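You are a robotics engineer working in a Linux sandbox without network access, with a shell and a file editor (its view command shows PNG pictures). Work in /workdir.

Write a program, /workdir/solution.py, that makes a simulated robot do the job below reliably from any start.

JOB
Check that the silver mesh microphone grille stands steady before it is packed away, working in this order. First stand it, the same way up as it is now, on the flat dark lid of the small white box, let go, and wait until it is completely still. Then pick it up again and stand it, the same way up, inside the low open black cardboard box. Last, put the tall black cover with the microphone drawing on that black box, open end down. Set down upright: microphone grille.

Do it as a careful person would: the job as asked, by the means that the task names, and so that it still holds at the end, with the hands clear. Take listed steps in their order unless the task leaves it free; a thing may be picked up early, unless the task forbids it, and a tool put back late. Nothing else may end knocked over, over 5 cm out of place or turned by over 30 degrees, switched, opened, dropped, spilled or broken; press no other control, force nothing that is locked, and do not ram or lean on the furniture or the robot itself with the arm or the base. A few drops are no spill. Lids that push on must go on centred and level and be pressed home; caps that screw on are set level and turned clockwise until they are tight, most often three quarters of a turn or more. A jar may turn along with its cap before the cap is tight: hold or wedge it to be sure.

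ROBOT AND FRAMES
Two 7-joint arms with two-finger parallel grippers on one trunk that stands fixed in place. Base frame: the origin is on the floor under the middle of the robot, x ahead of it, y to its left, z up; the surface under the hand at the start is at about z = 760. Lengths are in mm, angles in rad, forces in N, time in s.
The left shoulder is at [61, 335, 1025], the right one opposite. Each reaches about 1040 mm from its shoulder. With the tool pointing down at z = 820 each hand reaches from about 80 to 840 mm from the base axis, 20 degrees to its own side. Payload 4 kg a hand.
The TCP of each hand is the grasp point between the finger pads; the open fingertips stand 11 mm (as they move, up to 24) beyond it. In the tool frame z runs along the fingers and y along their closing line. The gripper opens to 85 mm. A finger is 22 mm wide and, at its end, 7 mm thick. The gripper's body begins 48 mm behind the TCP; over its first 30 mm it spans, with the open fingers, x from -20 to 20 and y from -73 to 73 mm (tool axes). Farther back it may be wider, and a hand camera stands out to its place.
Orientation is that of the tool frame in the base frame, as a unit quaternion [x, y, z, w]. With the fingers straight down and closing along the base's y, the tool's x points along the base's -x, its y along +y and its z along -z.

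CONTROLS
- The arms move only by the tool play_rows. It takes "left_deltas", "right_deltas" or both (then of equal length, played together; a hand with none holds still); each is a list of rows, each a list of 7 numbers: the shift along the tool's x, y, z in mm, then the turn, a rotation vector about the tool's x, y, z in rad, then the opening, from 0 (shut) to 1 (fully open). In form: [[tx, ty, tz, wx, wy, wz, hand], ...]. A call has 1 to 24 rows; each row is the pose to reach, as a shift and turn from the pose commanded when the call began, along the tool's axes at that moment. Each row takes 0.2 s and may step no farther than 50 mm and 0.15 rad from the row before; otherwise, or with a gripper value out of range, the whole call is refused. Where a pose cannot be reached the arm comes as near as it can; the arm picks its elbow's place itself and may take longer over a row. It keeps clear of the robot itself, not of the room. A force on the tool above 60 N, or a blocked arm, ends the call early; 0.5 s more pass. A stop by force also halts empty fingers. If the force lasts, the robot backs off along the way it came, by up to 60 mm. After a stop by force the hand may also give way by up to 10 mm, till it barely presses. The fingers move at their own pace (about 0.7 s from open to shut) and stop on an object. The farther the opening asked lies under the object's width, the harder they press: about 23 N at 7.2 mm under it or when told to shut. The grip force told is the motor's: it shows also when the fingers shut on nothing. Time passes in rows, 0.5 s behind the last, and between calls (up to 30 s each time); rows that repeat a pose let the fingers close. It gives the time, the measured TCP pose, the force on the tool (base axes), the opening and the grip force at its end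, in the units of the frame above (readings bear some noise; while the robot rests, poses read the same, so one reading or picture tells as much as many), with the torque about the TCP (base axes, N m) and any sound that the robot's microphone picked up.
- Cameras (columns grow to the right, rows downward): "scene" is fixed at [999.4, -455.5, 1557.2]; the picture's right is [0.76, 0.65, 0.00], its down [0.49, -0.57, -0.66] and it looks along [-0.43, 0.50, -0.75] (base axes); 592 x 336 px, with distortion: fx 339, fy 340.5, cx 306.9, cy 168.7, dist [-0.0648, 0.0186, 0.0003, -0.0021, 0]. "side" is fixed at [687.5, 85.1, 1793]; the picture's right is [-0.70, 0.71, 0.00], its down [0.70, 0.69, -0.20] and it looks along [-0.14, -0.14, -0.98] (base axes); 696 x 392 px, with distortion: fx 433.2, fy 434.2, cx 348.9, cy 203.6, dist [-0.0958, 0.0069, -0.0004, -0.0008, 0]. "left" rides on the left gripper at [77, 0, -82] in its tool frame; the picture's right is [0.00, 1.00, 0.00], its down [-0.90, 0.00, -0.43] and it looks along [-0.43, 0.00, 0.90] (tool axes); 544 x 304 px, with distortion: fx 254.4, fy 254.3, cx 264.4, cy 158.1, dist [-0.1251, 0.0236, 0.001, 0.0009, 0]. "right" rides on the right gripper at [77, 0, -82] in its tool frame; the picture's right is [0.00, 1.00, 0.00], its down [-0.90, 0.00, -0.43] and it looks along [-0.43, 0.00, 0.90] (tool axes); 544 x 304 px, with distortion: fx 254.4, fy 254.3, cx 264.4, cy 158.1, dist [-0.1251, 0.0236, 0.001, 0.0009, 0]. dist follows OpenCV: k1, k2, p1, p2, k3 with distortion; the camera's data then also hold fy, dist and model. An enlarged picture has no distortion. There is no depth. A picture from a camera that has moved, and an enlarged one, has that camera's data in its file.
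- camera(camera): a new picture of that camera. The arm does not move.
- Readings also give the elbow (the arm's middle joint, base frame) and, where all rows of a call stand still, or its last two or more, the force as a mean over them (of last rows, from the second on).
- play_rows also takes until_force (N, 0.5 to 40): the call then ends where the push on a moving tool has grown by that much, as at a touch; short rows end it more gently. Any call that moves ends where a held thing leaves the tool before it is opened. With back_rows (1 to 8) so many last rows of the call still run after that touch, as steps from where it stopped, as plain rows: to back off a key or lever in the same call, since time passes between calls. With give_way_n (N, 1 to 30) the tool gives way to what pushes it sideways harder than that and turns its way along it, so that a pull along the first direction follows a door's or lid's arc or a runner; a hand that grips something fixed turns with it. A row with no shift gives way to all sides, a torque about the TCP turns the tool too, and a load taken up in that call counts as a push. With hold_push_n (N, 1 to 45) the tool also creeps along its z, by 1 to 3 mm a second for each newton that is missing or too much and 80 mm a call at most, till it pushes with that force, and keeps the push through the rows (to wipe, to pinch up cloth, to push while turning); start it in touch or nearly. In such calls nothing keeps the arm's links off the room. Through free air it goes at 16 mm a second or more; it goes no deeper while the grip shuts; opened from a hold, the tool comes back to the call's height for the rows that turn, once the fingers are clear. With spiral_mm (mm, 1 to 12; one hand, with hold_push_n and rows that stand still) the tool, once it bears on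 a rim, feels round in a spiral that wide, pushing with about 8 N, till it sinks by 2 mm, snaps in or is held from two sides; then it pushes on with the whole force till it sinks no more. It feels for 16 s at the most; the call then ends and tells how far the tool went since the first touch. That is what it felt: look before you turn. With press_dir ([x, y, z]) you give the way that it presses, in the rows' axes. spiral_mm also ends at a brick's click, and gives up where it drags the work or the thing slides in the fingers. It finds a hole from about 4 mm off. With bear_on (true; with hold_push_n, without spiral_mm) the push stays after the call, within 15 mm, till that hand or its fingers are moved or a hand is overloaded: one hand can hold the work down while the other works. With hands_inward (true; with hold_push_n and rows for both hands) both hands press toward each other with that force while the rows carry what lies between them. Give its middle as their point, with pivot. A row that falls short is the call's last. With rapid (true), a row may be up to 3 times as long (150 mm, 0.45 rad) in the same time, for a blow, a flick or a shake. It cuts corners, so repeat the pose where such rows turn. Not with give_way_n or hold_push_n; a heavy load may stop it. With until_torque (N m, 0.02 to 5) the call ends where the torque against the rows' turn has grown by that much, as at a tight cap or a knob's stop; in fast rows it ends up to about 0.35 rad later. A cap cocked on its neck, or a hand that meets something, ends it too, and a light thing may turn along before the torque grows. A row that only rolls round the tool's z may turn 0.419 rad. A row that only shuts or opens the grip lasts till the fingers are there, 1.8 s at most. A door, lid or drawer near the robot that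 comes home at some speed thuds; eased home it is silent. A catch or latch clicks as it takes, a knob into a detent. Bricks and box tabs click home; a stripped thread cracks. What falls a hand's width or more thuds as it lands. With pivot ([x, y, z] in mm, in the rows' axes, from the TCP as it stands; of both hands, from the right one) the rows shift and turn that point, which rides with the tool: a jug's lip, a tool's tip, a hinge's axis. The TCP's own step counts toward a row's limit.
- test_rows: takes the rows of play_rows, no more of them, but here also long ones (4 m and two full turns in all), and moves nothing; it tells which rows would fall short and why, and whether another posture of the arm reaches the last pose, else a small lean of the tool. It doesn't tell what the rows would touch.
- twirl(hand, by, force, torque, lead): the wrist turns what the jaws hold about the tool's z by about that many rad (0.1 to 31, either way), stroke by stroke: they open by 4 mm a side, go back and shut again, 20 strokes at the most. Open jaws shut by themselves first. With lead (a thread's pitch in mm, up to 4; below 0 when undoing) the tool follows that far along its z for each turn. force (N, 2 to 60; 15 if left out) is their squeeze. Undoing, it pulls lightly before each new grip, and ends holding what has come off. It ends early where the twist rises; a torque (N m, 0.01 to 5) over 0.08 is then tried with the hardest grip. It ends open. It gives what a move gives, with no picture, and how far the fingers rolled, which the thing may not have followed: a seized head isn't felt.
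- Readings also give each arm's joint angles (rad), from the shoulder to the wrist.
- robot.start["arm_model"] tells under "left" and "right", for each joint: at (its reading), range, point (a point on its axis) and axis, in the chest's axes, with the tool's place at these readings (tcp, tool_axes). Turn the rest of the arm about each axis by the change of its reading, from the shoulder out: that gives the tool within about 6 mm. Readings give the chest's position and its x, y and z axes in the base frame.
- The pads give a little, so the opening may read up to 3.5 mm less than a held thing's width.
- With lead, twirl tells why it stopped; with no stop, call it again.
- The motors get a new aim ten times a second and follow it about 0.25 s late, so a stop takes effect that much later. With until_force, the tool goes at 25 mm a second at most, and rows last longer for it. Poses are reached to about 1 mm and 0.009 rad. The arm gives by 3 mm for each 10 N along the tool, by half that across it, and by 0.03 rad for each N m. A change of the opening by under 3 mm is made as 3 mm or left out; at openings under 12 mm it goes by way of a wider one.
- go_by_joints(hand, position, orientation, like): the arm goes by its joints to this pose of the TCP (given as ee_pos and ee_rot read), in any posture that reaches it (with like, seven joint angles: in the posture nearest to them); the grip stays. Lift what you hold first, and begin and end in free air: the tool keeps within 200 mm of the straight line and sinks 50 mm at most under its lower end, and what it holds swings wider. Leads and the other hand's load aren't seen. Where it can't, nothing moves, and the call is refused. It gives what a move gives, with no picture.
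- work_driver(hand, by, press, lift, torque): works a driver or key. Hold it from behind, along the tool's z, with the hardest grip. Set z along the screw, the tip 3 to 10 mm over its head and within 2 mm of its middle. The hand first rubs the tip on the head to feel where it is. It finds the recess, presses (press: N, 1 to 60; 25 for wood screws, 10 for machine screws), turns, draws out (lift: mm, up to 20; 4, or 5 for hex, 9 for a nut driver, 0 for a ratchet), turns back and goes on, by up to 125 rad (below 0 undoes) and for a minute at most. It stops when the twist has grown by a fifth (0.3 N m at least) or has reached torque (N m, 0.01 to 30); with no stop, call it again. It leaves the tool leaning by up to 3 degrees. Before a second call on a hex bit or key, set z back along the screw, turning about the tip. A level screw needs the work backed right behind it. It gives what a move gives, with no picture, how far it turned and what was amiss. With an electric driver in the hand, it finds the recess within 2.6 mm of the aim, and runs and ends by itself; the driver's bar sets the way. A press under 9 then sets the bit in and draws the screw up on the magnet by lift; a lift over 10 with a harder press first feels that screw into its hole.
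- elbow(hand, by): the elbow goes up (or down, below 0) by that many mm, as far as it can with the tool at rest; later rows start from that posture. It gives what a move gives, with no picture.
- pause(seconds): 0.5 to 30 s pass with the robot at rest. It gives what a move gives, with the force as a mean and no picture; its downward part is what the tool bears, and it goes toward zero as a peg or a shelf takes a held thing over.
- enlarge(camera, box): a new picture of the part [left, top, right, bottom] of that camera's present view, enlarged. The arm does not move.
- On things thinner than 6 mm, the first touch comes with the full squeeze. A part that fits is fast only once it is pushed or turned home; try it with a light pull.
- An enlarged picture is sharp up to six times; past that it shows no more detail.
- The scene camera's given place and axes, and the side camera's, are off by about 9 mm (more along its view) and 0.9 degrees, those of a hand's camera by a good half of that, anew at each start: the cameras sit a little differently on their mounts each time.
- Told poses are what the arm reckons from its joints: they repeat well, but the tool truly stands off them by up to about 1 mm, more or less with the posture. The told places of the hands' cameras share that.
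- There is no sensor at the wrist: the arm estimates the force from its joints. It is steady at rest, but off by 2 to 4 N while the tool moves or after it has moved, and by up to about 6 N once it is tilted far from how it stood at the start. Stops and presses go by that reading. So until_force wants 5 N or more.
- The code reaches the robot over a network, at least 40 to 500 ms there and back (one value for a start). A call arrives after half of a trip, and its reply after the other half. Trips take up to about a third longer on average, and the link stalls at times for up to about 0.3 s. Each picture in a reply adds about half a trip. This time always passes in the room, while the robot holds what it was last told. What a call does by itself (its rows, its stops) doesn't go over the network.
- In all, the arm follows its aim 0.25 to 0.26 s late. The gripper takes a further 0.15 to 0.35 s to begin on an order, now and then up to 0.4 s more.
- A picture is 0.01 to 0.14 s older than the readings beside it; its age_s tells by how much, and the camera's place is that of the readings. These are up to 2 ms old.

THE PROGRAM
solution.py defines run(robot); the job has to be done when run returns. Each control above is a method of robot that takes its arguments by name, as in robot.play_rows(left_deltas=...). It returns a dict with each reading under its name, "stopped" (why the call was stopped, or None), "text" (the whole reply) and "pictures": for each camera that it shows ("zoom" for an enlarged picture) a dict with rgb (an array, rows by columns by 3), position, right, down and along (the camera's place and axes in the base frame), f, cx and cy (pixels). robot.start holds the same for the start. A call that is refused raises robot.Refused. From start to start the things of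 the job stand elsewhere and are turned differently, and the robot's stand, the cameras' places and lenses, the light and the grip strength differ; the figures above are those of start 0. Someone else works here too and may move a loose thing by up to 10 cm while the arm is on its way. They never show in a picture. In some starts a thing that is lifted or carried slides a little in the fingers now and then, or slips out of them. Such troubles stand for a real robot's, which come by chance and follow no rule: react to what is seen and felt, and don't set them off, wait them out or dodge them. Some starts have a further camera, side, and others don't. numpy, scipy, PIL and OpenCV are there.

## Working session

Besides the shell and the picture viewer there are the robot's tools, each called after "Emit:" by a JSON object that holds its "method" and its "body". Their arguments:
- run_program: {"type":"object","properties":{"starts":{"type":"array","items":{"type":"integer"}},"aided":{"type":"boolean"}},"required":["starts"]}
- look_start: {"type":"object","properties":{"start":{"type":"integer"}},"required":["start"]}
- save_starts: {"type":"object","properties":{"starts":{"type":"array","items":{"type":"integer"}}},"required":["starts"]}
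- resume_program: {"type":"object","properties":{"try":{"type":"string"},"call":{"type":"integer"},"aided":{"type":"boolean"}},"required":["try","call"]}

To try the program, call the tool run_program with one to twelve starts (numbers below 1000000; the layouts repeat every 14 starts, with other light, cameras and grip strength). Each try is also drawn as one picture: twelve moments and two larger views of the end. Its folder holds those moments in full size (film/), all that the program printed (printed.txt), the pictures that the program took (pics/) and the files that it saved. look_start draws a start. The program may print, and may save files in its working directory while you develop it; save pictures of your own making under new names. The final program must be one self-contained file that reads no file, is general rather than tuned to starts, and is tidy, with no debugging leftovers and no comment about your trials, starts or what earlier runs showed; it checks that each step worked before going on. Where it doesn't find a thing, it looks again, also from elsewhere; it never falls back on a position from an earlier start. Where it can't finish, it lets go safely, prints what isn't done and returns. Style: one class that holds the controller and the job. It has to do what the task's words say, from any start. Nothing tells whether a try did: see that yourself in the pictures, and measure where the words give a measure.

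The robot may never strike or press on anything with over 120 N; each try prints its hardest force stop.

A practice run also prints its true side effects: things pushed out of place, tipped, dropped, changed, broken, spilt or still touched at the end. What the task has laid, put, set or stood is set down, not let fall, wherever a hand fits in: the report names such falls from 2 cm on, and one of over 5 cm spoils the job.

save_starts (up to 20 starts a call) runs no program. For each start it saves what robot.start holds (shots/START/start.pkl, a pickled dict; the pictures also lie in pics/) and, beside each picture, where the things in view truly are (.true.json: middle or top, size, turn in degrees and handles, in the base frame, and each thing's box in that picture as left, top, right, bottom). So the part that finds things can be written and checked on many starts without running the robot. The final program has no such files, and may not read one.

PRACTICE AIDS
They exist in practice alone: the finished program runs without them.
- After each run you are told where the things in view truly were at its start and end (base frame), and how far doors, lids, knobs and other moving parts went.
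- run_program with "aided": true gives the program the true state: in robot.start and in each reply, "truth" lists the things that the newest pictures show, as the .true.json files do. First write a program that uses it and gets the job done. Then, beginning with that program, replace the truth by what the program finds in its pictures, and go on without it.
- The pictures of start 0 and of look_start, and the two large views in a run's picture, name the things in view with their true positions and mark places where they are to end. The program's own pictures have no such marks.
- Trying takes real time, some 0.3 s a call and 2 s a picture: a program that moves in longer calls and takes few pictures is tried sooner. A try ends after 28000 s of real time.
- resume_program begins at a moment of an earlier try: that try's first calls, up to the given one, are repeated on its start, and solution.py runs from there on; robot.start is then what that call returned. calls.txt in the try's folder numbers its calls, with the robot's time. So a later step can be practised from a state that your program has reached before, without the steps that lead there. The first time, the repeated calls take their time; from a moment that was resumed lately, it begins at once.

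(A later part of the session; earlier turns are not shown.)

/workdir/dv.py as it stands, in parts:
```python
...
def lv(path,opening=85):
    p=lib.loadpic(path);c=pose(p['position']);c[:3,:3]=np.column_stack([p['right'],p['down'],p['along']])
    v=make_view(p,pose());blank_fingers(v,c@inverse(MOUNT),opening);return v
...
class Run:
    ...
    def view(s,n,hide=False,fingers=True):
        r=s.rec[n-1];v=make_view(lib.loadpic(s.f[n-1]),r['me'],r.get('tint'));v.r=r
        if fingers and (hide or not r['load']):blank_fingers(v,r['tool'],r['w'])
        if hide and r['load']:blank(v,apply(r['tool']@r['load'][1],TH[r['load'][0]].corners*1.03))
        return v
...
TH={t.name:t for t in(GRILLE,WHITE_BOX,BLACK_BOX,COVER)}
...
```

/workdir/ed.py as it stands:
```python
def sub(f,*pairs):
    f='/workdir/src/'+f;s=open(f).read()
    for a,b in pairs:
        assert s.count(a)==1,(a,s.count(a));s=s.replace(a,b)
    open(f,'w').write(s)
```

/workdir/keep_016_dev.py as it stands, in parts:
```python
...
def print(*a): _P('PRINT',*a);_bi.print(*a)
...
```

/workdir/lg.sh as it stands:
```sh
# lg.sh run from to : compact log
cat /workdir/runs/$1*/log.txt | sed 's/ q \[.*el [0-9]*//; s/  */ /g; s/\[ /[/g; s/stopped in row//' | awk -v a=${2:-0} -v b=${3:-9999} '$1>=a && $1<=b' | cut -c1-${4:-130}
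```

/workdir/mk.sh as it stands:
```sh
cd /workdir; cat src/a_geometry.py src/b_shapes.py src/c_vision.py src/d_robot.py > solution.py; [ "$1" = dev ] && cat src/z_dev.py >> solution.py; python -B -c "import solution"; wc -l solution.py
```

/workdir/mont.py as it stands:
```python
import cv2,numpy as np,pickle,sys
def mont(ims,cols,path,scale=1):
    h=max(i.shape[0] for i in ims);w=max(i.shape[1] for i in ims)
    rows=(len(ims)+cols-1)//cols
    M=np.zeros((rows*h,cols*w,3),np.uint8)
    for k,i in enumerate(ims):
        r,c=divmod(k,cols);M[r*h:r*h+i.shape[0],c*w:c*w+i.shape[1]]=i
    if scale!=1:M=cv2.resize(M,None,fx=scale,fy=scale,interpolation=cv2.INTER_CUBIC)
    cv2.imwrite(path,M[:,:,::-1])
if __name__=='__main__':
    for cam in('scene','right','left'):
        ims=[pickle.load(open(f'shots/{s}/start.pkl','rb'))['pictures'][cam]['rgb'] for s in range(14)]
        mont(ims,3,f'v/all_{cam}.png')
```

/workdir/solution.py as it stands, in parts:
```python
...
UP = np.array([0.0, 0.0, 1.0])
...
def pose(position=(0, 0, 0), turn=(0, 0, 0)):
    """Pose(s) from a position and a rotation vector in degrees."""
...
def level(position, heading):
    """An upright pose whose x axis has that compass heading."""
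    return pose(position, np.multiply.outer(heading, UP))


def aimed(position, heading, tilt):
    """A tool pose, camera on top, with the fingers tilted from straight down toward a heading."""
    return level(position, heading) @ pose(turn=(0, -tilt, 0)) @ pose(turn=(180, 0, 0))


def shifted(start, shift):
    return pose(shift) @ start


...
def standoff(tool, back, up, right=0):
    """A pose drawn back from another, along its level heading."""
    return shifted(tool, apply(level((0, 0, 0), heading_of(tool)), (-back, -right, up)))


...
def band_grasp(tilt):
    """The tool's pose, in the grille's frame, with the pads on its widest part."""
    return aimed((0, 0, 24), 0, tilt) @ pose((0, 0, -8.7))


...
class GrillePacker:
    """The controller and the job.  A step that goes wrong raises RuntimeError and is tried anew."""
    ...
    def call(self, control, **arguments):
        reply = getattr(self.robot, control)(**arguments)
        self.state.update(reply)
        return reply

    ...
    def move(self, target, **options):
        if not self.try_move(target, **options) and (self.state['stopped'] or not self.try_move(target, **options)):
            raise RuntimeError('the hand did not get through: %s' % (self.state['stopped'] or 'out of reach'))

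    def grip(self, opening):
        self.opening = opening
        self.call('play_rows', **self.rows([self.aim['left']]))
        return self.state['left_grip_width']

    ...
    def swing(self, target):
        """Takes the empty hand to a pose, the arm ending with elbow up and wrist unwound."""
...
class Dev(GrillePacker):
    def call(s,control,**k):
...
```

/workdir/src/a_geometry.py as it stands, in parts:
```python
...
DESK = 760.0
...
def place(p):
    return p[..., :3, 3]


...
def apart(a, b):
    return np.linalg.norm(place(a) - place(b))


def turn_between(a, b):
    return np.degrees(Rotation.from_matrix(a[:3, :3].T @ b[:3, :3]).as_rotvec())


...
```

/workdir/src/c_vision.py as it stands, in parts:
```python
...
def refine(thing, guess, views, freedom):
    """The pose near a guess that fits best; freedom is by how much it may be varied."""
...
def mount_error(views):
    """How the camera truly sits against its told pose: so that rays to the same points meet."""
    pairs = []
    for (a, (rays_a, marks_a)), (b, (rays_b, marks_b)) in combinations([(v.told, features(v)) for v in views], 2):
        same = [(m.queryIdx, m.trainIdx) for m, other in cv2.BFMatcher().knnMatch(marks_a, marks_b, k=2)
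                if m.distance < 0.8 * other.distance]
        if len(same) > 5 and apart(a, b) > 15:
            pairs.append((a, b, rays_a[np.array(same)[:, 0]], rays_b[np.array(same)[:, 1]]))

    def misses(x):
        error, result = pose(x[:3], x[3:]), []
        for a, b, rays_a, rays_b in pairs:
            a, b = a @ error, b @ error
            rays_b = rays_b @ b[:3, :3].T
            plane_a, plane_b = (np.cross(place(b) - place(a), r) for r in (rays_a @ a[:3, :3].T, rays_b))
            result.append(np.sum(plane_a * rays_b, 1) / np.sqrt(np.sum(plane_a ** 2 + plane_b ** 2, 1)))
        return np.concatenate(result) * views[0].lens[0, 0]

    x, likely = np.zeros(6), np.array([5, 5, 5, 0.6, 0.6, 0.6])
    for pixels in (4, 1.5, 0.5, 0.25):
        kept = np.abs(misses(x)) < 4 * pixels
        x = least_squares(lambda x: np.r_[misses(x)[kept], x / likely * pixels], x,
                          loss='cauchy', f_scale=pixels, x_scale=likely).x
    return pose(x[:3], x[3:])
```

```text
truly, at the start (base frame, mm): microphone grille middle [416.0, 24.0, 787.0], turned 146.0 degrees; cable box lid middle [868.0, -88.0, 807.0], turned -112.0 degrees; microphone box top [893.0, 5.0, 764.0], turned -115.0 degrees; microphone box lid middle [515.0, -15.0, 823.0], turned -19.0 degrees; microphone box middle [893.0, 5.0, 785.0], turned -115.0 degrees; music keyboard cord middle [621.0, -87.0, 768.0]; top c piano key middle [662.0, 46.0, 783.0], turned to -0.0 degrees (shut 0.0, open 4.0); earphone case lid middle [430.0, 450.0, 779.0], turned to -0.0 degrees (shut 0.0, open 120.0); high b piano key middle [671.0, 63.0, 783.0], turned to -0.0 degrees (shut 0.0, open 4.0); earphone case middle [430.0, 450.0, 766.0], turned -90.0 degrees; high a sharp piano key middle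 [697.0, 58.0, 787.0], turned to -0.0 degrees (shut 0.0, open 4.0); high a piano key middle [681.0, 83.0, 783.0], turned to -0.0 degrees (shut 0.0, open 4.0); sticky note middle [834.0, 301.0, 1002.0], turned -112.0 degrees; high g piano key middle [693.0, 100.0, 783.0], turned to -0.0 degrees (shut 0.0, open 4.0)
truly, at the end (base frame, mm): microphone grille middle [884.0, 12.0, 791.0], turned -168.0 degrees; cable box lid middle [868.0, -88.0, 807.0], turned -112.0 degrees; microphone box top [897.0, 6.0, 764.0], turned -115.0 degrees; microphone box lid middle [897.0, 6.0, 827.0], turned 65.0 degrees; microphone box middle [897.0, 6.0, 785.0], turned -115.0 degrees; high g piano key middle [693.0, 100.0, 783.0], turned to -0.0 degrees (shut 0.0, open 4.0); high a piano key middle [681.0, 83.0, 783.0], turned to -0.0 degrees (shut 0.0, open 4.0); high f piano key middle [709.0, 114.0, 783.0], turned to -0.0 degrees (shut 0.0, open 4.0); high g sharp piano key middle [710.0, 75.0, 787.0], turned to -0.0 degrees (shut 0.0, open 4.0); high b piano key middle [671.0, 63.0, 783.0], turned to -0.0 degrees (shut 0.0, open 4.0); high f sharp piano key middle [722.0, 91.0, 787.0], turned to -0.0 degrees (shut 0.0, open 4.0); high a sharp piano key middle [697.0, 58.0, 787.0], turned to -0.0 degrees (shut 0.0, open 4.0); high e piano key middle [720.0, 129.0, 783.0], turned to -0.0 degrees (shut 0.0, open 4.0); top c piano key middle [662.0, 46.0, 783.0], turned to -0.0 degrees (shut 0.0, open 4.0); high d piano key middle [730.0, 149.0, 783.0], turned to -0.0 degrees (shut 0.0, open 4.0); high d sharp piano key middle [746.0, 124.0, 787.0], turned to -0.0 degrees (shut 0.0, open 4.0)
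truly, parts that move: top c piano key turns from 0 (shut) to 4 (open) degrees: -0 at the start, -0 to -0 on the way, -0 at the end; earphone case lid turns from 0 (shut) to 120 (open) degrees: -0 at the start, -0 to -0 on the way, -0 at the end; high b piano key turns from 0 (shut) to 4 (open) degrees: -0 at the start, -0 to -0 on the way, -0 at the end; high a sharp piano key turns from 0 (shut) to 4 (open) degrees: -0 at the start, -0 to -0 on the way, -0 at the end; high a piano key turns from 0 (shut) to 4 (open) degrees: -0 at the start, -0 to -0 on the way, -0 at the end; high g piano key turns from 0 (shut) to 4 (open) degrees: -0 at the start, -0 to -0 on the way, -0 at the end; high f piano key turns from 0 (shut) to 4 (open) degrees: -0 at the start, -0 to -0 on the way, -0 at the end; high g sharp piano key turns from 0 (shut) to 4 (open) degrees: -0 at the start, -0 to -0 on the way, -0 at the end
Done: the grille stood steady and is packed under its cover.

start 26: the program ran to its end; ended at 285 s after 169 calls; force stops 0; side effects: none; picture: runs/017_start26/film.png
truly, at the start (base frame, mm): microphone grille middle [351.0, 171.0, 787.0], turned -150.0 degrees; cable box lid middle [868.0, -38.0, 807.0], turned -112.0 degrees; microphone box top [893.0, 55.0, 764.0], turned -115.0 degrees; microphone box lid middle [482.0, -70.0, 823.0], turned 139.0 degrees; microphone box middle [893.0, 55.0, 785.0], turned -115.0 degrees; music keyboard cord middle [621.0, -37.0, 768.0]; top c piano key middle [662.0, 96.0, 783.0], turned to -0.0 degrees (shut 0.0, open 4.0); high b piano key middle [671.0, 113.0, 783.0], turned to -0.0 degrees (shut 0.0, open 4.0); high a piano key middle [681.0, 133.0, 783.0], turned to -0.0 degrees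 (shut 0.0, open 4.0); high g piano key middle [693.0, 150.0, 783.0], turned to -0.0 degrees (shut 0.0, open 4.0); high a sharp piano key middle [697.0, 108.0, 787.0], turned to -0.0 degrees (shut 0.0, open 4.0); high f piano key middle [709.0, 164.0, 783.0], turned to -0.0 degrees (shut 0.0, open 4.0); high g sharp piano key middle [710.0, 125.0, 787.0], turned to -0.0 degrees (shut 0.0, open 4.0); high f sharp piano key middle [722.0, 141.0, 787.0], turned to -0.0 degrees (shut 0.0, open 4.0); high e piano key middle [720.0, 179.0, 783.0], turned to -0.0 degrees (shut 0.0, open 4.0); high d piano key middle [730.0, 199.0, 783.0], turned to -0.0 degrees (shut 0.0, open 4.0)
truly, at the end (base frame, mm): microphone grille middle [883.0, 63.0, 791.0], turned -80.0 degrees; cable box lid middle [868.0, -38.0, 807.0], turned -112.0 degrees; microphone box top [898.0, 56.0, 764.0], turned -115.0 degrees; microphone box lid middle [898.0, 56.0, 827.0], turned -115.0 degrees; microphone box middle [898.0, 56.0, 785.0], turned -115.0 degrees; high g piano key middle [693.0, 150.0, 783.0], turned to -0.0 degrees (shut 0.0, open 4.0); high a piano key middle [681.0, 133.0, 783.0], turned to -0.0 degrees (shut 0.0, open 4.0); high f piano key middle [709.0, 164.0, 783.0], turned to -0.0 degrees (shut 0.0, open 4.0); high g sharp piano key middle [710.0, 125.0, 787.0], turned to -0.0 degrees (shut 0.0, open 4.0); high f sharp piano key middle [722.0, 141.0, 787.0], turned to -0.0 degrees (shut 0.0, open 4.0); high b piano key middle [671.0, 113.0, 783.0], turned to -0.0 degrees (shut 0.0, open 4.0); high e piano key middle [720.0, 179.0, 783.0], turned to -0.0 degrees (shut 0.0, open 4.0); high a sharp piano key middle [697.0, 108.0, 787.0], turned to -0.0 degrees (shut 0.0,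 open 4.0); top c piano key middle [662.0, 96.0, 783.0], turned to -0.0 degrees (shut 0.0, open 4.0); high d piano key middle [730.0, 199.0, 783.0], turned to -0.0 degrees (shut 0.0, open 4.0); high d sharp piano key middle [746.0, 174.0, 787.0], turned to -0.0 degrees (shut 0.0, open 4.0)
truly, parts that move: top c piano key turns from 0 (shut) to 4 (open) degrees: -0 at the start, -0 to -0 on the way, -0 at the end; high b piano key turns from 0 (shut) to 4 (open) degrees: -0 at the start, -0 to -0 on the way, -0 at the end; high a piano key turns from 0 (shut) to 4 (open) degrees: -0 at the start, -0 to -0 on the way, -0 at the end; high g piano key turns from 0 (shut) to 4 (open) degrees: -0 at the start, -0 to -0 on the way, -0 at the end; high a sharp piano key turns from 0 (shut) to 4 (open) degrees: -0 at the start, -0 to -0 on the way, -0 at the end; high f piano key turns from 0 (shut) to 4 (open) degrees: -0 at the start, -0 to -0 on the way, -0 at the end; high g sharp piano key turns from 0 (shut) to 4 (open) degrees: -0 at the start, -0 to -0 on the way, -0 at the end; high f sharp piano key turns from 0 (shut) to 4 (open) degrees: -0 at the start, -0 to -0 on the way, -0 at the end
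Done: the grille stood steady and is packed under its cover.

start 27: the program ran to its end; ended at 276 s after 176 calls; force stops 0; side effects: none; picture: runs/017_start27/film.png
truly, at the start (base frame, mm): microphone grille middle [285.0, -6.0, 787.0], turned -7.0 degrees; cable box lid middle [868.0, -138.0, 807.0], turned -112.0 degrees; microphone box top [893.0, -45.0, 764.0], turned -115.0 degrees; microphone box lid middle [478.0, -126.0, 823.0], turned -1.0 degrees; microphone box middle [893.0, -45.0, 785.0], turned -115.0 degrees; music keyboard cord middle [621.0, -137.0, 768.0]; top c piano key middle [662.0, -4.0, 783.0], turned to -0.0 degrees (shut 0.0, open 4.0); high b piano key middle [671.0, 13.0, 783.0], turned to -0.0 degrees (shut 0.0, open 4.0); high a piano key middle [681.0, 33.0, 783.0], turned to -0.0 degrees (shut 0.0, open 4.0); high g piano key middle [693.0, 50.0, 783.0], turned to -0.0 degrees (shut 0.0, open 4.0); high a sharp piano key middle [697.0, 8.0, 787.0], turned to -0.0 degrees (shut 0.0, open 4.0); high f piano key middle [709.0, 64.0, 783.0], turned to -0.0 degrees (shut 0.0, open 4.0); high g sharp piano key middle [710.0, 25.0, 787.0], turned to -0.0 degrees (shut 0.0, open 4.0); high e piano key middle [720.0, 79.0, 783.0], turned to -0.0 degrees (shut 0.0, open 4.0); high f sharp piano key middle [722.0, 41.0, 787.0], turned to -0.0 degrees (shut 0.0, open 4.0); high d piano key middle [730.0, 99.0, 783.0], turned to -0.0 degrees (shut 0.0, open 4.0)
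truly, at the end (base frame, mm): microphone grille middle [883.0, -38.0, 791.0], turned 80.0 degrees; cable box lid middle [868.0, -138.0, 807.0], turned -112.0 degrees; microphone box top [897.0, -43.0, 764.0], turned -115.0 degrees; microphone box lid middle [896.0, -43.0, 827.0], turned 65.0 degrees; microphone box middle [897.0, -43.0, 785.0], turned -115.0 degrees; high g piano key middle [693.0, 50.0, 783.0], turned to -0.0 degrees (shut 0.0, open 4.0); high a piano key middle [681.0, 33.0, 783.0], turned to -0.0 degrees (shut 0.0, open 4.0); high f piano key middle [709.0, 64.0, 783.0], turned to -0.0 degrees (shut 0.0, open 4.0); high g sharp piano key middle [710.0, 25.0, 787.0], turned to -0.0 degrees (shut 0.0, open 4.0); high b piano key middle [671.0, 13.0, 783.0], turned to -0.0 degrees (shut 0.0, open 4.0); high f sharp piano key middle [722.0, 41.0, 787.0], turned to -0.0 degrees (shut 0.0, open 4.0); high a sharp piano key middle [697.0, 8.0, 787.0], turned to -0.0 degrees (shut 0.0, open 4.0); high e piano key middle [720.0, 79.0, 783.0], turned to -0.0 degrees (shut 0.0, open 4.0); top c piano key middle [662.0, -4.0, 783.0], turned to -0.0 degrees (shut 0.0, open 4.0); high d piano key middle [730.0, 99.0, 783.0], turned to -0.0 degrees (shut 0.0, open 4.0); high d sharp piano key middle [746.0, 74.0, 787.0], turned to -0.0 degrees (shut 0.0, open 4.0)
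truly, parts that move: top c piano key turns from 0 (shut) to 4 (open) degrees: -0 at the start, -0 to -0 on the way, -0 at the end; high b piano key turns from 0 (shut) to 4 (open) degrees: -0 at the start, -0 to -0 on the way, -0 at the end; high a piano key turns from 0 (shut) to 4 (open) degrees: -0 at the start, -0 to -0 on the way, -0 at the end; high g piano key turns from 0 (shut) to 4 (open) degrees: -0 at the start, -0 to -0 on the way, -0 at the end; high a sharp piano key turns from 0 (shut) to 4 (open) degrees: -0 at the start, -0 to -0 on the way, -0 at the end; high f piano key turns from 0 (shut) to 4 (open) degrees: -0 at the start, -0 to -0 on the way, -0 at the end; high g sharp piano key turns from 0 (shut) to 4 (open) degrees: -0 at the start, -0 to -0 on the way, -0 at the end; high e piano key turns from 0 (shut) to 4 (open) degrees: -0 at the start, -0 to -0 on the way, -0 at the end
Done: the grille stood steady and is packed under its cover.
```

```bash
cd /workdir; grep -h "MOVED" runs/017_*/log.txt | cut -c1-150 | head; for s in 14 16 17 19 20 21 22 23 24 25 26 27; do echo -n "$s: "; grep " load " runs/017_start$s/log.txt | python -c "
import sys,re
o=[]
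for l in sys.stdin:
    v=[float(x) for x in re.findall(r'-?\d+\.\d*',l.split('shift')[1])]
    if max(map(abs,v))>.05:o.append('%s%s(%.0f,%.0f,%.0f|%.0f)'%(l.split()[3][0],l.split()[0],v[0],v[1],v[2],v[4]))
print(*o)"; done; grep -n "PRINT\|=====" runs/017_start22/log.txt | cut -c1-100
```

```text
14: c138(1,1,-1|-0) c147(0,-1,1|-0)
16: g82(-1,0,-8|1) c165(-12,-0,-9|7) c175(-9,1,-4|4) c183(2,-2,-1|-1) c200(-2,1,1|0)
17: g51(-0,-0,-2|-1) c145(-7,-1,-3|4) c157(-4,0,-4|2)
19: c134(-11,-0,-8|6) c144(-0,1,-0|0) c152(-0,-1,1|0) c183(1,-1,-1|-0) c195(-1,1,1|1)
20: c194(3,-1,-1|-2) c202(-2,0,0|1) c219(1,1,1|-1)
21: c183(1,0,-0|-0)
22: g150(2,0,-4|-2) g195(-2,0,-4|0)
23: c129(0,-0,0|-1) c148(-6,-0,-2|4) c160(-1,0,-8|2) c172(-8,-0,-1|4)
24: c134(-0,-0,-2|1) c143(1,-1,-0|-0) c151(-2,1,2|-0) c163(0,-0,-0|1) c171(-1,0,-1|1)
25: c133(-4,-0,-2|2)
26: c133(-1,-0,0|0) c147(1,0,1|0)
27: g93(-1,-0,0|2) c134(-1,1,1|1) c148(-0,-1,-0|-0) c160(0,0,-0|1) c168(-2,0,-0|1)
1:  0   0.0 ===== prepare
17: 24  68.0 ===== stand_on_lid
53: 66 123.3 ===== stand_in_box
72: 89 143.9 PRINT Setback: the hand did not get through: stopped in row 4 (left hand): the held thi
129:159 230.8 PRINT Setback: the grille did not come down on its place
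162:198 266.2 PRINT Setback: the hand did not get through: stopped in row 5 (left hand): the held th
231:288 412.1 PRINT Setback: the grille has moved
249:309 425.2 PRINT Setback: the grille has moved
252:311 428.1 PRINT Not done: standing the grille in the black box; putting the cover on the black b
253:311 428.1 ===== withdraw
```

```bash
cd /workdir && sh lg.sh 017_start22 80 104 118 | grep -v "go_b"; echo ...; sh lg.sh 017_start22 140 165 118; echo ...; sh lg.sh 017_start22 190 202 118
```

```text
 81 135.5 see grille pic 40 [917.4 -38.7 811. ] err [0.4 -0.7 0.5 0. 0. 0. ] m 1.00 0.69 0.00
 82 137.3 play [907.1 -33.4 881.9] az -26 t 55 F [0.3, 2.8, 2.2] w 30.7 18.1 
 84 138.8 play [906.6 -33.2 892.8] az -25 t 55 F [-0.1, 3.4, 0.0] w 30.7 18.7 
 85 138.8 load grille pic 42 [916.9 -39. 821.9] err [-0.1 -1. 0.4 0. 0.1 0. ] shift [0. -0. 0.] [0. 0. 0.]
 86 141.6 play [846.8 101.3 894.3] az -26 t 55 F [1.4, 2.1, 0.0] w 30.7 18.7 
 87 141.6 load grille pic 43 [857.2 95.6 823.4] err [0.2 -1.4 -0.1 0. 0.1 0. ] shift [0. 0. 0.] [0. 0. 0.]
 88 141.6 see black box pic 44 [943.9 54.9 760. ] err [0.9 -0.1 0. 0.2 0. 0. ] m 0.62 0.66 0.00
 89 143.9 play [918.9 66.7 895.4] az -26 t 55 F [0.3, 2.7, 0.2] w 22.0 0.1 STOP  4 (left hand): the held thing left th
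 89 143.9 PRINT Setback: the hand did not get through:  4 (left hand): the held thing left the tool; the commanded pos
 90 144.9 paus [918.9 66.7 895.4] az -26 t 55 F [0.3, 2.7, 0.2] w 26.7 0.1 
 91 146.1 play [918.9 66.7 895.4] az -26 t 55 F [0.3, 2.7, 0.2] w 33.9 0.1 
 92 147.2 play [918.3 66.1 925.7] az -26 t 55 F [0.6, 2.8, -0.9] w 33.9 0.0 
 93 148.1 play [919. 66.3 939.7] az -26 t 55 F [0.0, 4.4, 1.0] w 33.9 0.1 
 94 150.1 play [847.7 86.5 939.7] az -18 t 55 F [1.1, 3.4, 0.4] w 33.9 0.0 
 96 150.1 see black box pic 46 [943.1 54.2 760. ] err [0.1 -0.8 0. -0.2 0. 0. ] m 1.00 0.68 0.00
 97 152.1 play [847. 85. 955.9] az -17 t 55 F [0.3, 2.9, -0.5] w 33.9 0.0 
 98 153.4 play [861.4 -12. 955.4] az -25 t 55 F [1.1, 3.7, 0.3] w 33.9 0.2 
100 153.4 NOT grille pic 48 [1032.7 -117.1 811. ] err [103.7 -175.1 47.5 0. 0. 0. ] m 1.00 0.33 0.00
101 153.4 NOT grille pic 49 [942.2 40.6 811. ] err [13.2 -17.4 47.5 0. 0. 0. ] m 0.78 0.41 0.00
102 153.4 NOT grille pic 50 [939.5 41.5 811. ] err [10.5 -16.5 47.5 0. 0. 0. ] m 0.65 0.45 0.00
103 155.4 play [861.1 -11.9 955.1] az -25 t 55 F [1.1, 3.9, 0.1] w 85.3 0.0 
104 156.3 play [861.4 -11.9 969.9] az -25 t 55 F [1.3, 2.9, -0.9] w 85.3 0.1 
...
140 211.7 load grille pic 68 [765.1 16.4 854.2] err [-0.9 -0.6 -4.3 0. 0.1 0. ] shift [0. -0. 0.] [0. 0. 0.]
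142 211.7 see black box pic 70 [945.6 54.5 760. ] err [0.6 -0.5 0. -0.3 0. 0. ] m 1.00 0.70 0.00
143 214.9 play [847.3 99.2 928.6] az -24 t 56 F [0.1, 3.1, 0.2] w 31.3 18.5 
144 215.8 play [848.1 99.2 896.9] az -24 t 56 F [0.5, 4.9, 1.1] w 31.3 18.4 
145 215.8 load grille pic 71 [859. 93.2 823.7] err [0. -0.8 -4.8 0. 0.1 0. ] shift [-0. 0. 0.] [0. 0. 0.]
147 218.5 play [921.6 67.4 897.7] az -24 t 56 F [0.1, 3.8, -0.4] w 30.4 17.6 
148 221.1 play [921. 67.7 846.8] az -24 t 56 F [0.6, 2.6, -0.6] w 30.4 17.2 
150 221.1 load grille pic 74 [933.4 61.2 769.9] err [0.5 -1.4 -3.6 0. 2.1 1. ] shift [1.6 0.2 -3.7] [-0. -2.1 -0. ]
151 223.9 play [922.3 65.4 837.4] az -25 t 54 F [1.1, 3.3, 2.8] w 30.4 17.3 
152 225.4 paus [922.3 65.5 837.4] az -25 t 54 F [1.0, 3.5, 2.6] w 30.4 16.8 
153 225.4 load grille pic 75 [932.8 60.3 760.1] err [0.6 -0.7 -3.4 0. 0.4 0. ] shift [0. 0. 0.] [0. 0. 0.]
154 226.6 play [922.2 65.6 837.4] az -25 t 54 F [0.9, 3.1, 3.2] w 30.4 17.4 
155 228.2 paus [922.2 65.7 837.4] az -25 t 54 F [0.8, 3.2, 3.4] w 30.4 17.2 
156 228.2 load grille pic 76 [932.7 60.4 760.1] err [0.5 -0.6 -3.4 0. 0.4 0. ] shift [0. 0. 0.] [0. 0. 0.]
157 229.3 play [922.3 65.9 837.4] az -24 t 54 F [0.6, 2.8, 4.3] w 30.4 17.5 
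158 230.8 paus [922.3 65.9 837.4] az -24 t 54 F [0.7, 2.8, 4.2] w 30.4 17.1 
159 230.8 load grille pic 77 [932.7 60.4 760.1] err [0.5 -1.5 -3.4 0. 0.4 0. ] shift [-0. 0. 0.] [0. 0. 0.]
159 230.8 PRINT Setback: the grille did not come down on its place
160 232.2 paus [922.3 66.3 837.4] az -24 t 54 F [0.6, 2.9, 4.2] w 30.4 17.4 
161 233.0 play [921.5 64. 837.6] az -25 t 54 F [0.4, 3.9, 3.5] w 30.4 17.2 
162 234.5 paus [921.5 63.9 837.6] az -25 t 54 F [0.3, 3.9, 3.9] w 30.4 17.7 
163 236.1 play [921.4 63.9 837.4] az -25 t 54 F [0.7, 2.8, -0.1] w 38.9 0.1 
164 238.2 play [920. 62. 856.8] az -25 t 53 F [0.7, 2.8, -0.5] w 38.9 0.1 
165 239.8 paus [920. 62. 857.] az -25 t 53 F [0.8, 2.8, -0.5] w 38.9 0.1 
...
190 260.5 load grille pic 88 [858. 95.1 822.8] err [-0.8 -0.8 -3.7 0. 0.4 0. ] shift [0. -0. 0.] [0. 0. 0.]
191 260.5 see black box pic 89 [948.3 54.5 760. ] err [0.3 -1.5 0. -0.1 0. 0. ] m 0.71 0.63 0.00
192 262.0 play [847.2 102. 926.2] az -24 t 55 F [-0.1, 3.6, -0.1] w 31.3 18.4 
193 263.6 play [755.8 22.9 926.6] az -24 t 55 F [0.3, 3.5, -0.3] w 30.4 16.9 
195 263.6 load grille pic 91 [765.5 17.1 849.3] err [-1.3 -1. -3.2 0. 0.4 1. ] shift [-1.9 0. -4.5] [0. 0.4 -0. ]
197 263.6 see black box pic 93 [948.1 55.6 760. ] err [0.1 -0.4 0. -0.2 0. 0. ] m 1.00 0.70 0.00
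198 266.2 play [837.9 88.6 926.9] az -24 t 56 F [1.1, 2.1, -0.4] w 26.1 0.1 STOP  5 (left hand): the held thing left t
198 266.2 PRINT Setback: the hand did not get through:  5 (left hand): the held thing left the tool; the commanded pos
199 267.2 paus [837.9 88.7 926.9] az -25 t 56 F [1.4, 2.9, -1.3] w 27.3 0.0 
200 268.4 play [837.9 88.6 926.9] az -25 t 56 F [1.4, 2.9, -1.2] w 34.5 0.0 
201 269.5 play [837.3 89.2 956.7] az -25 t 56 F [1.1, 3.8, -0.8] w 34.5 0.1 
202 270.8 play [853. 86. 956.7] az -17 t 55 F [0.0, 2.7, -0.1] w 34.5 0.0 
```

```bash
cd /workdir && cat > src/x1.py <<'E'

def run(robot):
    s=GrillePacker(robot)
    s.move(aimed((420, -400, 1330), 160, -45), hand='right')
    def T():
        r=s.call('camera',camera='scene');t=[t for t in r['truth'] if t['name']=='microphone grille']
        return t[0] if t else None
    home=np.array([480,130,760.])
    for h,tilt,roll in((40,0,0),(60,10,0),(100,0,0),(190,0,0),(190,8,0),(3,15,0),(5,25,0),(6,35,0),(8,45,0)):
        t=T()
        if t is None or t['tilt']>8:print('down',t);break
        at=level((*t['centre'][:2],t['foot_top_z'][0]),-50);g=band_grasp(45)
        s.grip(70);s.swing(standoff(at@g,10,80));s.move(at@g,step=15);s.grip(43.4)
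        s.move(standoff(at@g,0,30));s.move(level(home+h*UP,-50)@pose((0,0,24))@pose(turn=(roll,-tilt,0))@pose((0,0,-24))@g)
        s.grip(85);s.move(shifted(s.aim['left'],60*UP));s.call('pause',seconds=3);t=T()
        print(h,tilt,t and (np.round(np.array(t['centre'])-home),t['tilt'],t['foot_top_z'],t['size']))
    s.move(shifted(s.aim['left'],60*UP));s.call('camera',camera='left')
E
cat src/[abcd]_*.py src/x1.py > solution.py
```

```text
(no output)
```

Emit:
{"method": "run_program", "body": {"starts": [8], "aided": true}}

```text
start 8: the program ran to its end; ended at 49 s after 28 calls; force stops 0; side effects: none; picture: runs/018_start8/film.png
truly, at the start (base frame, mm): microphone grille middle [427.0, 273.0, 787.0], turned 162.0 degrees; cable box lid middle [918.0, -38.0, 807.0], turned -112.0 degrees; microphone box top [943.0, 55.0, 764.0], turned -115.0 degrees; microphone box lid middle [550.0, 43.0, 823.0], turned 99.0 degrees; microphone box middle [943.0, 55.0, 785.0], turned -115.0 degrees; music keyboard cord middle [671.0, -37.0, 768.0]
truly, at the end (base frame, mm): microphone grille middle [529.0, 113.0, 783.0], turned 43.0 degrees; cable box lid middle [918.0, -38.0, 807.0], turned -112.0 degrees; microphone box top [943.0, 55.0, 764.0], turned -115.0 degrees; microphone box lid middle [550.0, 43.0, 823.0], turned 99.0 degrees; microphone box middle [943.0, 55.0, 785.0], turned -115.0 degrees; top c piano key middle [712.0, 96.0, 783.0], turned to -0.0 degrees (shut 0.0, open 4.0); high b piano key middle [721.0, 113.0, 783.0], turned to -0.0 degrees (shut 0.0, open 4.0); high a piano key middle [731.0, 133.0, 783.0], turned to -0.0 degrees (shut 0.0, open 4.0); high g piano key middle [743.0, 150.0, 783.0], turned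 to -0.0 degrees (shut 0.0, open 4.0); high a sharp piano key middle [747.0, 108.0, 787.0], turned to -0.0 degrees (shut 0.0, open 4.0); music keyboard cord middle [671.0, -37.0, 768.0]; high g sharp piano key middle [760.0, 125.0, 787.0], turned to -0.0 degrees (shut 0.0, open 4.0); high f piano key middle [759.0, 164.0, 783.0], turned to -0.0 degrees (shut 0.0, open 4.0); high f sharp piano key middle [772.0, 141.0, 787.0], turned to -0.0 degrees (shut 0.0, open 4.0); high e piano key middle [770.0, 179.0, 783.0], turned to -0.0 degrees (shut 0.0, open 4.0); high d piano key middle [780.0, 199.0, 783.0], turned to -0.0 degrees (shut 0.0, open 4.0)
truly, parts that move: earphone case lid turns from 0 (shut) to 120 (open) degrees: -0 at the start, -0 to -0 on the way, -0 at the end; high a piano key turns from 0 (shut) to 4 (open) degrees: -0 at the start, -0 to -0 on the way, -0 at the end; high b piano key turns from 0 (shut) to 4 (open) degrees: -0 at the start, -0 to -0 on the way, -0 at the end; top c piano key turns from 0 (shut) to 4 (open) degrees: -0 at the start, -0 to -0 on the way, -0 at the end; high g piano key turns from 0 (shut) to 4 (open) degrees: -0 at the start, -0 to -0 on the way, -0 at the end; high f piano key turns from 0 (shut) to 4 (open) degrees: -0 at the start, -0 to -0 on the way, -0 at the end; right mouse button slides from 0 (shut) to 1 (open) mm: -0 at the start, -0 to -0 on the way, -0 at the end; high e piano key turns from 0 (shut) to 4 (open) degrees: -0 at the start, -0 to -0 on the way, -0 at the end
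40 0 (array([-3., -2., 27.]), 0, [760.0, 815.0], [48.0, 46.0, 55.0])
60 10 (array([ 49., -17.,  23.]), 90, [753.0, 813.0], [48.0, 46.0, 55.0])
down {'name': 'microphone grille', 'centre': [529.0, 113.0, 783.0], 'size': [48.0, 46.0, 55.0], 'yaw': 43.0, 'tilt': 90, 'foot_top_z': [753.0, 813.0]}
```

```bash
cd /workdir && n=$(grep "PRINT Set" runs/017_start21/log.txt | awk '{print $1}'); sh lg.sh 017_start21 $((n-10)) $((n)) 118; sh lg.sh 017_start16 78 90 118 | grep -v "see "; grep -h "leant\|reach" runs/017_*/log.txt | sed 's/ q \[.*el [0-9]*//; s/  */ /g' | cut -c1-200 | head
```

```text
 53 128.1 play [859. -84.7 850. ] az -28 t 55 F [1.2, -2.0, -0.7] w 47.5 20.2 
 54 128.1 load grille pic 27 [863.9 -88.8 820.4] err [-4.1 -1.8 -3.1 0. 0.2 0. ] shift [0. 0. 0.] [0. 0. 0.]
 55 131.6 play [859.7 -85.5 838.5] az -27 t 56 F [1.0, -0.5, 3.6] w 47.5 20.2 
 56 133.4 paus [859.8 -85.4 838.5] az -27 t 56 F [1.1, -0.4, 3.7] w 47.5 19.9 
 57 133.4 load grille pic 28 [865. -89.7 809. ] err [-4.2 -1.5 -2.5 0. 0.6 1. ] shift [-0. 0. 0.] [0. 0. 0.]
 58 135.7 play [860.1 -85.3 838.4] az -28 t 56 F [0.6, -0.6, 6.9] w 47.5 19.9 
 59 137.6 paus [860.2 -85.2 838.3] az -28 t 56 F [0.6, -0.5, 6.8] w 47.5 20.4 
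 60 137.6 load grille pic 29 [865.3 -89.3 808.7] err [-3.8 -1.3 -1.8 0. 0.3 1. ] shift [0. -0. 0.] [0. 0. 0.]
 61 139.9 play [860.2 -85. 838.3] az -28 t 56 F [2.0, -1.2, 9.1] w 47.5 19.5 
 62 141.7 paus [860.2 -84.6 838.2] az -28 t 56 F [1.6, -0.8, 9.3] w 47.5 20.3 
 63 141.7 load grille pic 30 [865.4 -88.7 808.7] err [-3.8 -1.7 -1.8 0. 0.5 1. ] shift [0. 0. 0.] [0. 0. 0.]
 63 141.7 PRINT Setback: the grille did not come down on its place
 78 174.8 play [250.1 200.3 969.8] az -117 t 55 F [1.3, -4.1, -4.4] w 48.0 19.6 
 79 180.4 play [788.8 -44.3 970.2] az -28 t 55 F [1.6, -0.8, -2.7] w 48.0 19.8 
 80 182.3 play [789.3 -44.5 875.1] az -27 t 55 F [1.5, -1.0, -1.3] w 48.0 19.2 
 82 182.3 load grille pic 47 [795. -48.2 838.2] err [-1.4 -0.3 0.7 0. 1.1 1. ] shift [-1.2 0.1 -8. ] [0. 1.1 0. ]
 84 185.8 play [859.7 -82.8 883.2] az -28 t 56 F [2.8, -2.9, -2.3] w 48.0 19.4 
 85 188.3 play [859.8 -83.3 858.7] az -28 t 56 F [2.3, -1.5, -1.9] w 48.0 19.4 
 86 188.3 load grille pic 49 [866.2 -87.1 822. ] err [-0.8 -0.2 0.5 0. 0.1 1. ] shift [0. 0. 0.] [0. 0. 0.]
 87 191.6 play [859.8 -83.2 848. ] az -28 t 57 F [1.5, -1.6, 0.4] w 48.0 19.5 STOP  9 (left hand): the force on the to
 88 191.6 load grille pic 50 [866.4 -87.1 811.3] err [-0.7 -0.1 -0.2 0. 0.2 1. ] shift [0. 0. 0.] [0. 0. 0.]
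 89 193.7 play [859.8 -83.1 847.9] az -28 t 57 F [1.4, -1.6, -0.3] w 64.0 0.0 
 90 195.2 play [859.3 -82.1 873. ] az -28 t 57 F [1.8, -3.4, -2.3] w 64.0 0.1 
```

```bash
cd /workdir && cat > st2.py <<'E'
import sys,glob,pickle,numpy as np
for d in sorted(glob.glob(f'runs/{sys.argv[1]}*/rec.pkl')):
    rec,ev=pickle.load(open(d,'rb'));o=[]
    def first(th,fn,k=0,last=False):
        E=[e for e in ev if e['thing']==th and e['ok'] and e['err'] is not None and all(f in e['where'] for f in fn)]
        return '%4.1f %4.1f %4.1f'%tuple(E[k]['err'][:3]) if len(E)>max(k,0) else '-'*14
    L=[e for e in ev if e['where']==['load']];G=[e for e in L if e['thing']=='grille'];C=[e for e in L if e['thing']=='cover']
    G2=[e for e in G if rec[e['pic']-1]['w']<38];f=lambda E,k:'%4.1f %4.1f %4.1f'%tuple(E[k]['err'][:3]) if E else '-'*14
    print(d.split('/')[1][9:].ljust(4),'W',first('white box',['stand_on_lid','find'],-1)[:9],'| band',f(G,0),'| collar',f(G2,0),'| B',first('black box',['cover_box','find'],-1)[:9],'| cover',f(C,0),'|',f(C,-1),'| n',len(rec))
E
python st2.py 017; grep " cal " runs/017_start21/log.txt runs/017_start20/log.txt | cut -d: -f2
```

```text
14   W -0.1  0.3 | band  0.4  0.8 -0.6 | collar -0.2  0.3 -0.2 | B -0.1  0.8 | cover -0.8  0.5  0.3 |  0.3 -0.2 -0.0 | n 93
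16   W -1.6  1.4 | band -0.5  0.4 -0.2 | collar -1.8 -2.0  0.1 | B -1.1 -1.2 | cover -2.6 -0.9  0.0 | -1.5 -1.3  0.0 | n 117
17   W  2.8 -0.1 | band  2.0 -1.3 -0.7 | collar  2.6 -0.8  0.1 | B  2.3 -0.8 | cover  0.6  0.1 -0.3 |  0.8 -0.0  1.6 | n 107
19   W  1.8 -1.2 | band  0.6 -0.6 -0.0 | collar  0.8 -1.3  0.2 | B  1.4 -0.3 | cover  0.2  0.6  0.2 |  0.2 -0.4  1.0 | n 112
20   W -1.1  0.4 | band -0.5  0.6 -0.3 | collar -1.7 -0.2 -0.7 | B -1.5  0.0 | cover -1.5 -0.3  0.6 | -1.1 -0.4 -0.5 | n 126
21   W -2.7 -1.1 | band -3.0  0.6  0.3 | collar -3.1 -0.5  0.2 | B -3.9 -2.1 | cover -4.0  0.9 -0.5 | -3.1 -1.0 -0.9 | n 103
22   W  0.1 -0.4 | band -0.9 -0.3 -0.1 | collar -0.1 -1.0  0.4 | B --------- | cover -------------- | -------------- | n 152
23   W  0.7 -0.2 | band -0.8 -0.1  0.1 | collar  0.3 -1.5 -0.2 | B  0.6  0.7 | cover  0.3  1.6 -0.2 | -0.1 -0.1  1.7 | n 112
24   W -3.4  3.1 | band -1.9 -0.0  0.1 | collar -2.6  0.4 -0.2 | B -2.6  0.8 | cover -0.7  1.5  0.2 | -1.7  0.2 -1.2 | n 98
25   W -0.8  0.1 | band -0.5 -0.2 -0.2 | collar -1.3 -0.4  0.4 | B -0.3  0.4 | cover  0.0  1.2  0.6 | -0.5 -0.9  0.5 | n 86
26   W -0.5  1.2 | band -1.5  0.6  0.1 | collar  0.1 -0.4  0.3 | B -0.5  0.7 | cover -0.0  1.0  0.1 | -2.1  0.6  1.4 | n 89
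27   W -0.8  0.2 | band -0.2  0.3 -0.3 | collar -0.4  0.0 -1.2 | B -1.0  0.4 | cover -0.3  0.5  0.5 | -0.8  0.0  0.4 | n 96
 12  28.3 cal [-1.74, -2.49, 0.65] [-0.54, -0.32, -0.43]
 29  86.3 cal [-1.69, -2.3, 0.67] [-0.52, -0.33, -0.44]
 79 172.3 cal [-1.63, -1.97, 0.59] [-0.48, -0.33, -0.44]
150 278.4 cal [-1.53, -1.96, 0.43] [-0.47, -0.34, -0.42]
 12  24.9 cal [0.81, 2.84, 2.65] [0.19, -0.4, -0.42]
 47  99.1 cal [1.07, 2.04, 2.04] [0.07, -0.41, -0.41]
 73 137.7 cal [1.21, 1.82, 2.14] [0.04, -0.42, -0.42]
 81 157.3 cal [1.2, 1.99, 2.15] [0.07, -0.42, -0.42]
153 244.5 cal [1.21, 2.06, 2.16] [0.08, -0.42, -0.42]
```

```bash
cd /workdir && cat > b2.py <<'E'
from dv import *
import sys,os
def data(name):
    R=Run(name);log=open(R.d+'/log.txt').read().split('\n')
    ns=[int(l.split()[0]) for l in log if ' cal [' in l]
    first=lv(glob.glob(R.d+'/pics/000*left.png')[0] if glob.glob(R.d+'/pics/000*left.png') else None) if glob.glob(R.d+'/pics/000*left.png') else None
    idx=[1,2,3,4,5]+[i+1 for i,r in enumerate(R.rec) if r['n']==ns[1]]
    V=([first] if first else [])+[R.view(i) for i in idx]
    T=[]
    for th,w,k in(('grille','take',1),('grille','take',3),('black box','cover_box',0),('cover','take',0),('cover','take',1)):
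        E=[e for e in R.ev if e['thing']==th and e['ok'] and w in e['where']]
        if len(E)>k:e=E[k];T.append((TH[th],e['at'],place(e['at'])-e['err'][:3]*(1,1,0),R.view(e['pic'])))
    return V,T
def score(T,me):
    o=[]
    for th,at,true,v in T:
        v.camera=v.told@me;a=at.copy();a[:3,3]=true
        f=refine(th,a,[v],(2.5,2.5,0,0,0,0 if th.round else 1));d=place(f)-true
        h=v.camera[:3,2]*(1,1,0);h/=np.linalg.norm(h);o.append((d@h,np.cross(h,d)[2]))
    return np.array(o)
if __name__=='__main__':
  A=[]
  for name in sys.argv[1:]:
    V,T=data(name);me=mount_error(V);s=score(T,me);A.append(s)
    print(name[-2:],len(V),place(me).round(1),turn_between(pose(),me).round(2),'along',s[:,0].round(1),'lat %.1f'%s[:,1].mean())
  A=np.concatenate(A);print('rms',np.sqrt((A**2).mean(0)),'mean',A.mean(0))
E
R1="017_start14 017_start16 017_start17 017_start19 017_start20 017_start21"; R2="017_start23 017_start24 017_start25 017_start26 017_start27 016_start15"
cat > b2.sh <<E
(python b2.py $R1 > o1.txt & python b2.py $R2 > o2.txt; wait); cat o1.txt o2.txt
E
sh b2.sh; python - <<'E'
from ed import sub
sub('c_vision.py',
('''so that rays to the same points meet."""''','''rays to the same points meet, mostly on the desk."""'''),
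("""            rays_b = rays_b @ b[:3, :3].T
            plane_a, plane_b = (np.cross(place(b) - place(a), r) for r in (rays_a @ a[:3, :3].T, rays_b))
            result.append(np.sum(plane_a * rays_b, 1) / np.sqrt(np.sum(plane_a ** 2 + plane_b ** 2, 1)))
        return np.concatenate(result) * views[0].lens[0, 0]
""","""            rays_a, rays_b = rays_a @ a[:3, :3].T, rays_b @ b[:3, :3].T
            plane_a, plane_b = (np.cross(place(b) - place(a), rays) for rays in (rays_a, rays_b))
            result.append(np.sum(plane_a * rays_b, 1) / np.sqrt(np.sum(plane_a ** 2 + plane_b ** 2, 1)))
            down_a, down_b = (rays * (DESK - place(c)[2]) / rays[:, 2:] for c, rays in ((a, rays_a), (b, rays_b)))
            gap = (place(a) + down_a - place(b) - down_b) @ (place(b) - place(a)) / apart(a, b)
            result.append(gap / np.linalg.norm(np.c_[down_a, down_b], axis=1))
        return np.concatenate(result) * views[0].lens[0, 0]
"""))
E
echo; sh b2.sh
```

```text
14 7 [-4.6  0.4  5. ] [-0.24 -0.41  0.45] along [-0.5 -0.2 -0.5 -0.8 -1.7] lat 0.1
16 7 [2.7 0.2 4.2] [-0.08 -0.37  0.3 ] along [ 0.7 -0.3 -0.1 -0.2 -0.8] lat -1.2
17 7 [ 0.5  4.4 -5.4] [-0.02  0.02 -0.47] along [ 2.3  2.4  2.5 -0.4 -0.2] lat 0.0
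19 7 [-4.1 -0.   0.9] [-0.53  0.23 -0.47] along [-0.3  1.2  1.4 -0.3 -0.1] lat 0.4
20 7 [1.  2.8 2.5] [ 0.18 -0.41 -0.39] along [-1.3 -2.4 -1.7 -2.1 -2.2] lat -0.5
21 7 [-1.7 -2.3  0.7] [-0.52 -0.33 -0.44] along [-0.7 -1.2 -2.8 -2.4 -2.2] lat -2.7
rms [1.49 1.3 ] mean [-0.49 -0.65]
23 7 [ 3.7 -6.4 -0.8] [-0.9   0.13  0.38] along [-0.3  1.   0.3 -1.3 -0.8] lat -0.2
24 7 [-0.5 -6.   7.9] [ 0.32 -0.47 -0.18] along [-0.9 -1.6 -2.8 -1.2 -1.2] lat -1.3
25 7 [-1.2  1.3 -5.1] [ 0.58  0.08 -0.04] along [-0.4 -1.  -0.4 -0.5 -1.4] lat -0.3
26 7 [-3.4  6.5  1.2] [0.33 0.09 0.35] along [-0.5 -0.3 -0.7 -0.7 -0.7] lat -0.2
27 7 [-1.1 -2.5 -5.4] [-0.45  0.15 -0.32] along [-0.4 -0.7 -0.9 -0.4 -1.4] lat -0.4
15 7 [ 3.7 -1.6  7.1] [ 0.34  0.21 -0.74] along [-0.3 -0.4 -1.3 -1.7 -1.9] lat 0.3
rms [1.09 0.72] mean [-0.83 -0.35]

14 7 [-4.5  0.7  5.4] [-0.2  -0.43  0.44] along [-0.5 -0.2 -0.3 -0.8 -1.8] lat 0.1
16 7 [2.7 1.8 4.8] [ 0.12 -0.36  0.29] along [-0.8 -1.4 -0.8 -1.  -1.6] lat -1.4
17 7 [ 0.7  4.7 -5.7] [ 0.   -0.01 -0.48] along [ 2.   2.1  2.4  0.4 -0.5] lat -0.1
19 7 [-3.7 -0.1 -0.8] [-0.56  0.19 -0.48] along [-0.2  1.   0.7  0.  -0.8] lat 0.1
20 7 [1.  2.4 1.9] [ 0.11 -0.41 -0.39] along [-1.  -2.2 -1.6 -1.9 -2.1] lat -0.4
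21 7 [-1.9 -2.2  1.8] [-0.49 -0.3  -0.44] along [-0.4 -1.  -2.7 -2.8 -2.6] lat -2.5
rms [1.5  1.27] mean [-0.68 -0.7 ]
23 7 [ 3.7 -6.4 -1.2] [-0.9   0.13  0.38] along [-0.5  0.8  0.2 -1.4 -1. ] lat -0.3
24 7 [-0.5 -5.7  7.5] [ 0.35 -0.46 -0.17] along [-1.3 -2.  -3.1 -1.5 -1.4] lat -1.3
25 7 [-1.3  1.4 -5.3] [ 0.58  0.08 -0.04] along [-0.5 -1.  -0.5 -0.6 -1.5] lat -0.3
26 7 [-3.7  6.1  1.5] [0.27 0.13 0.35] along [-0.1  0.2 -0.5 -0.4 -0.3] lat 0.1
27 7 [-0.9 -2.4 -5.4] [-0.43  0.13 -0.33] along [-0.5 -0.8 -1.  -0.5 -1.6] lat -0.5
15 7 [ 3.6 -1.4  5.5] [ 0.33  0.26 -0.71] along [-1.1 -0.7 -1.8 -1.6 -1.3] lat 0.2
rms [1.17 0.73] mean [-0.9  -0.35]
```

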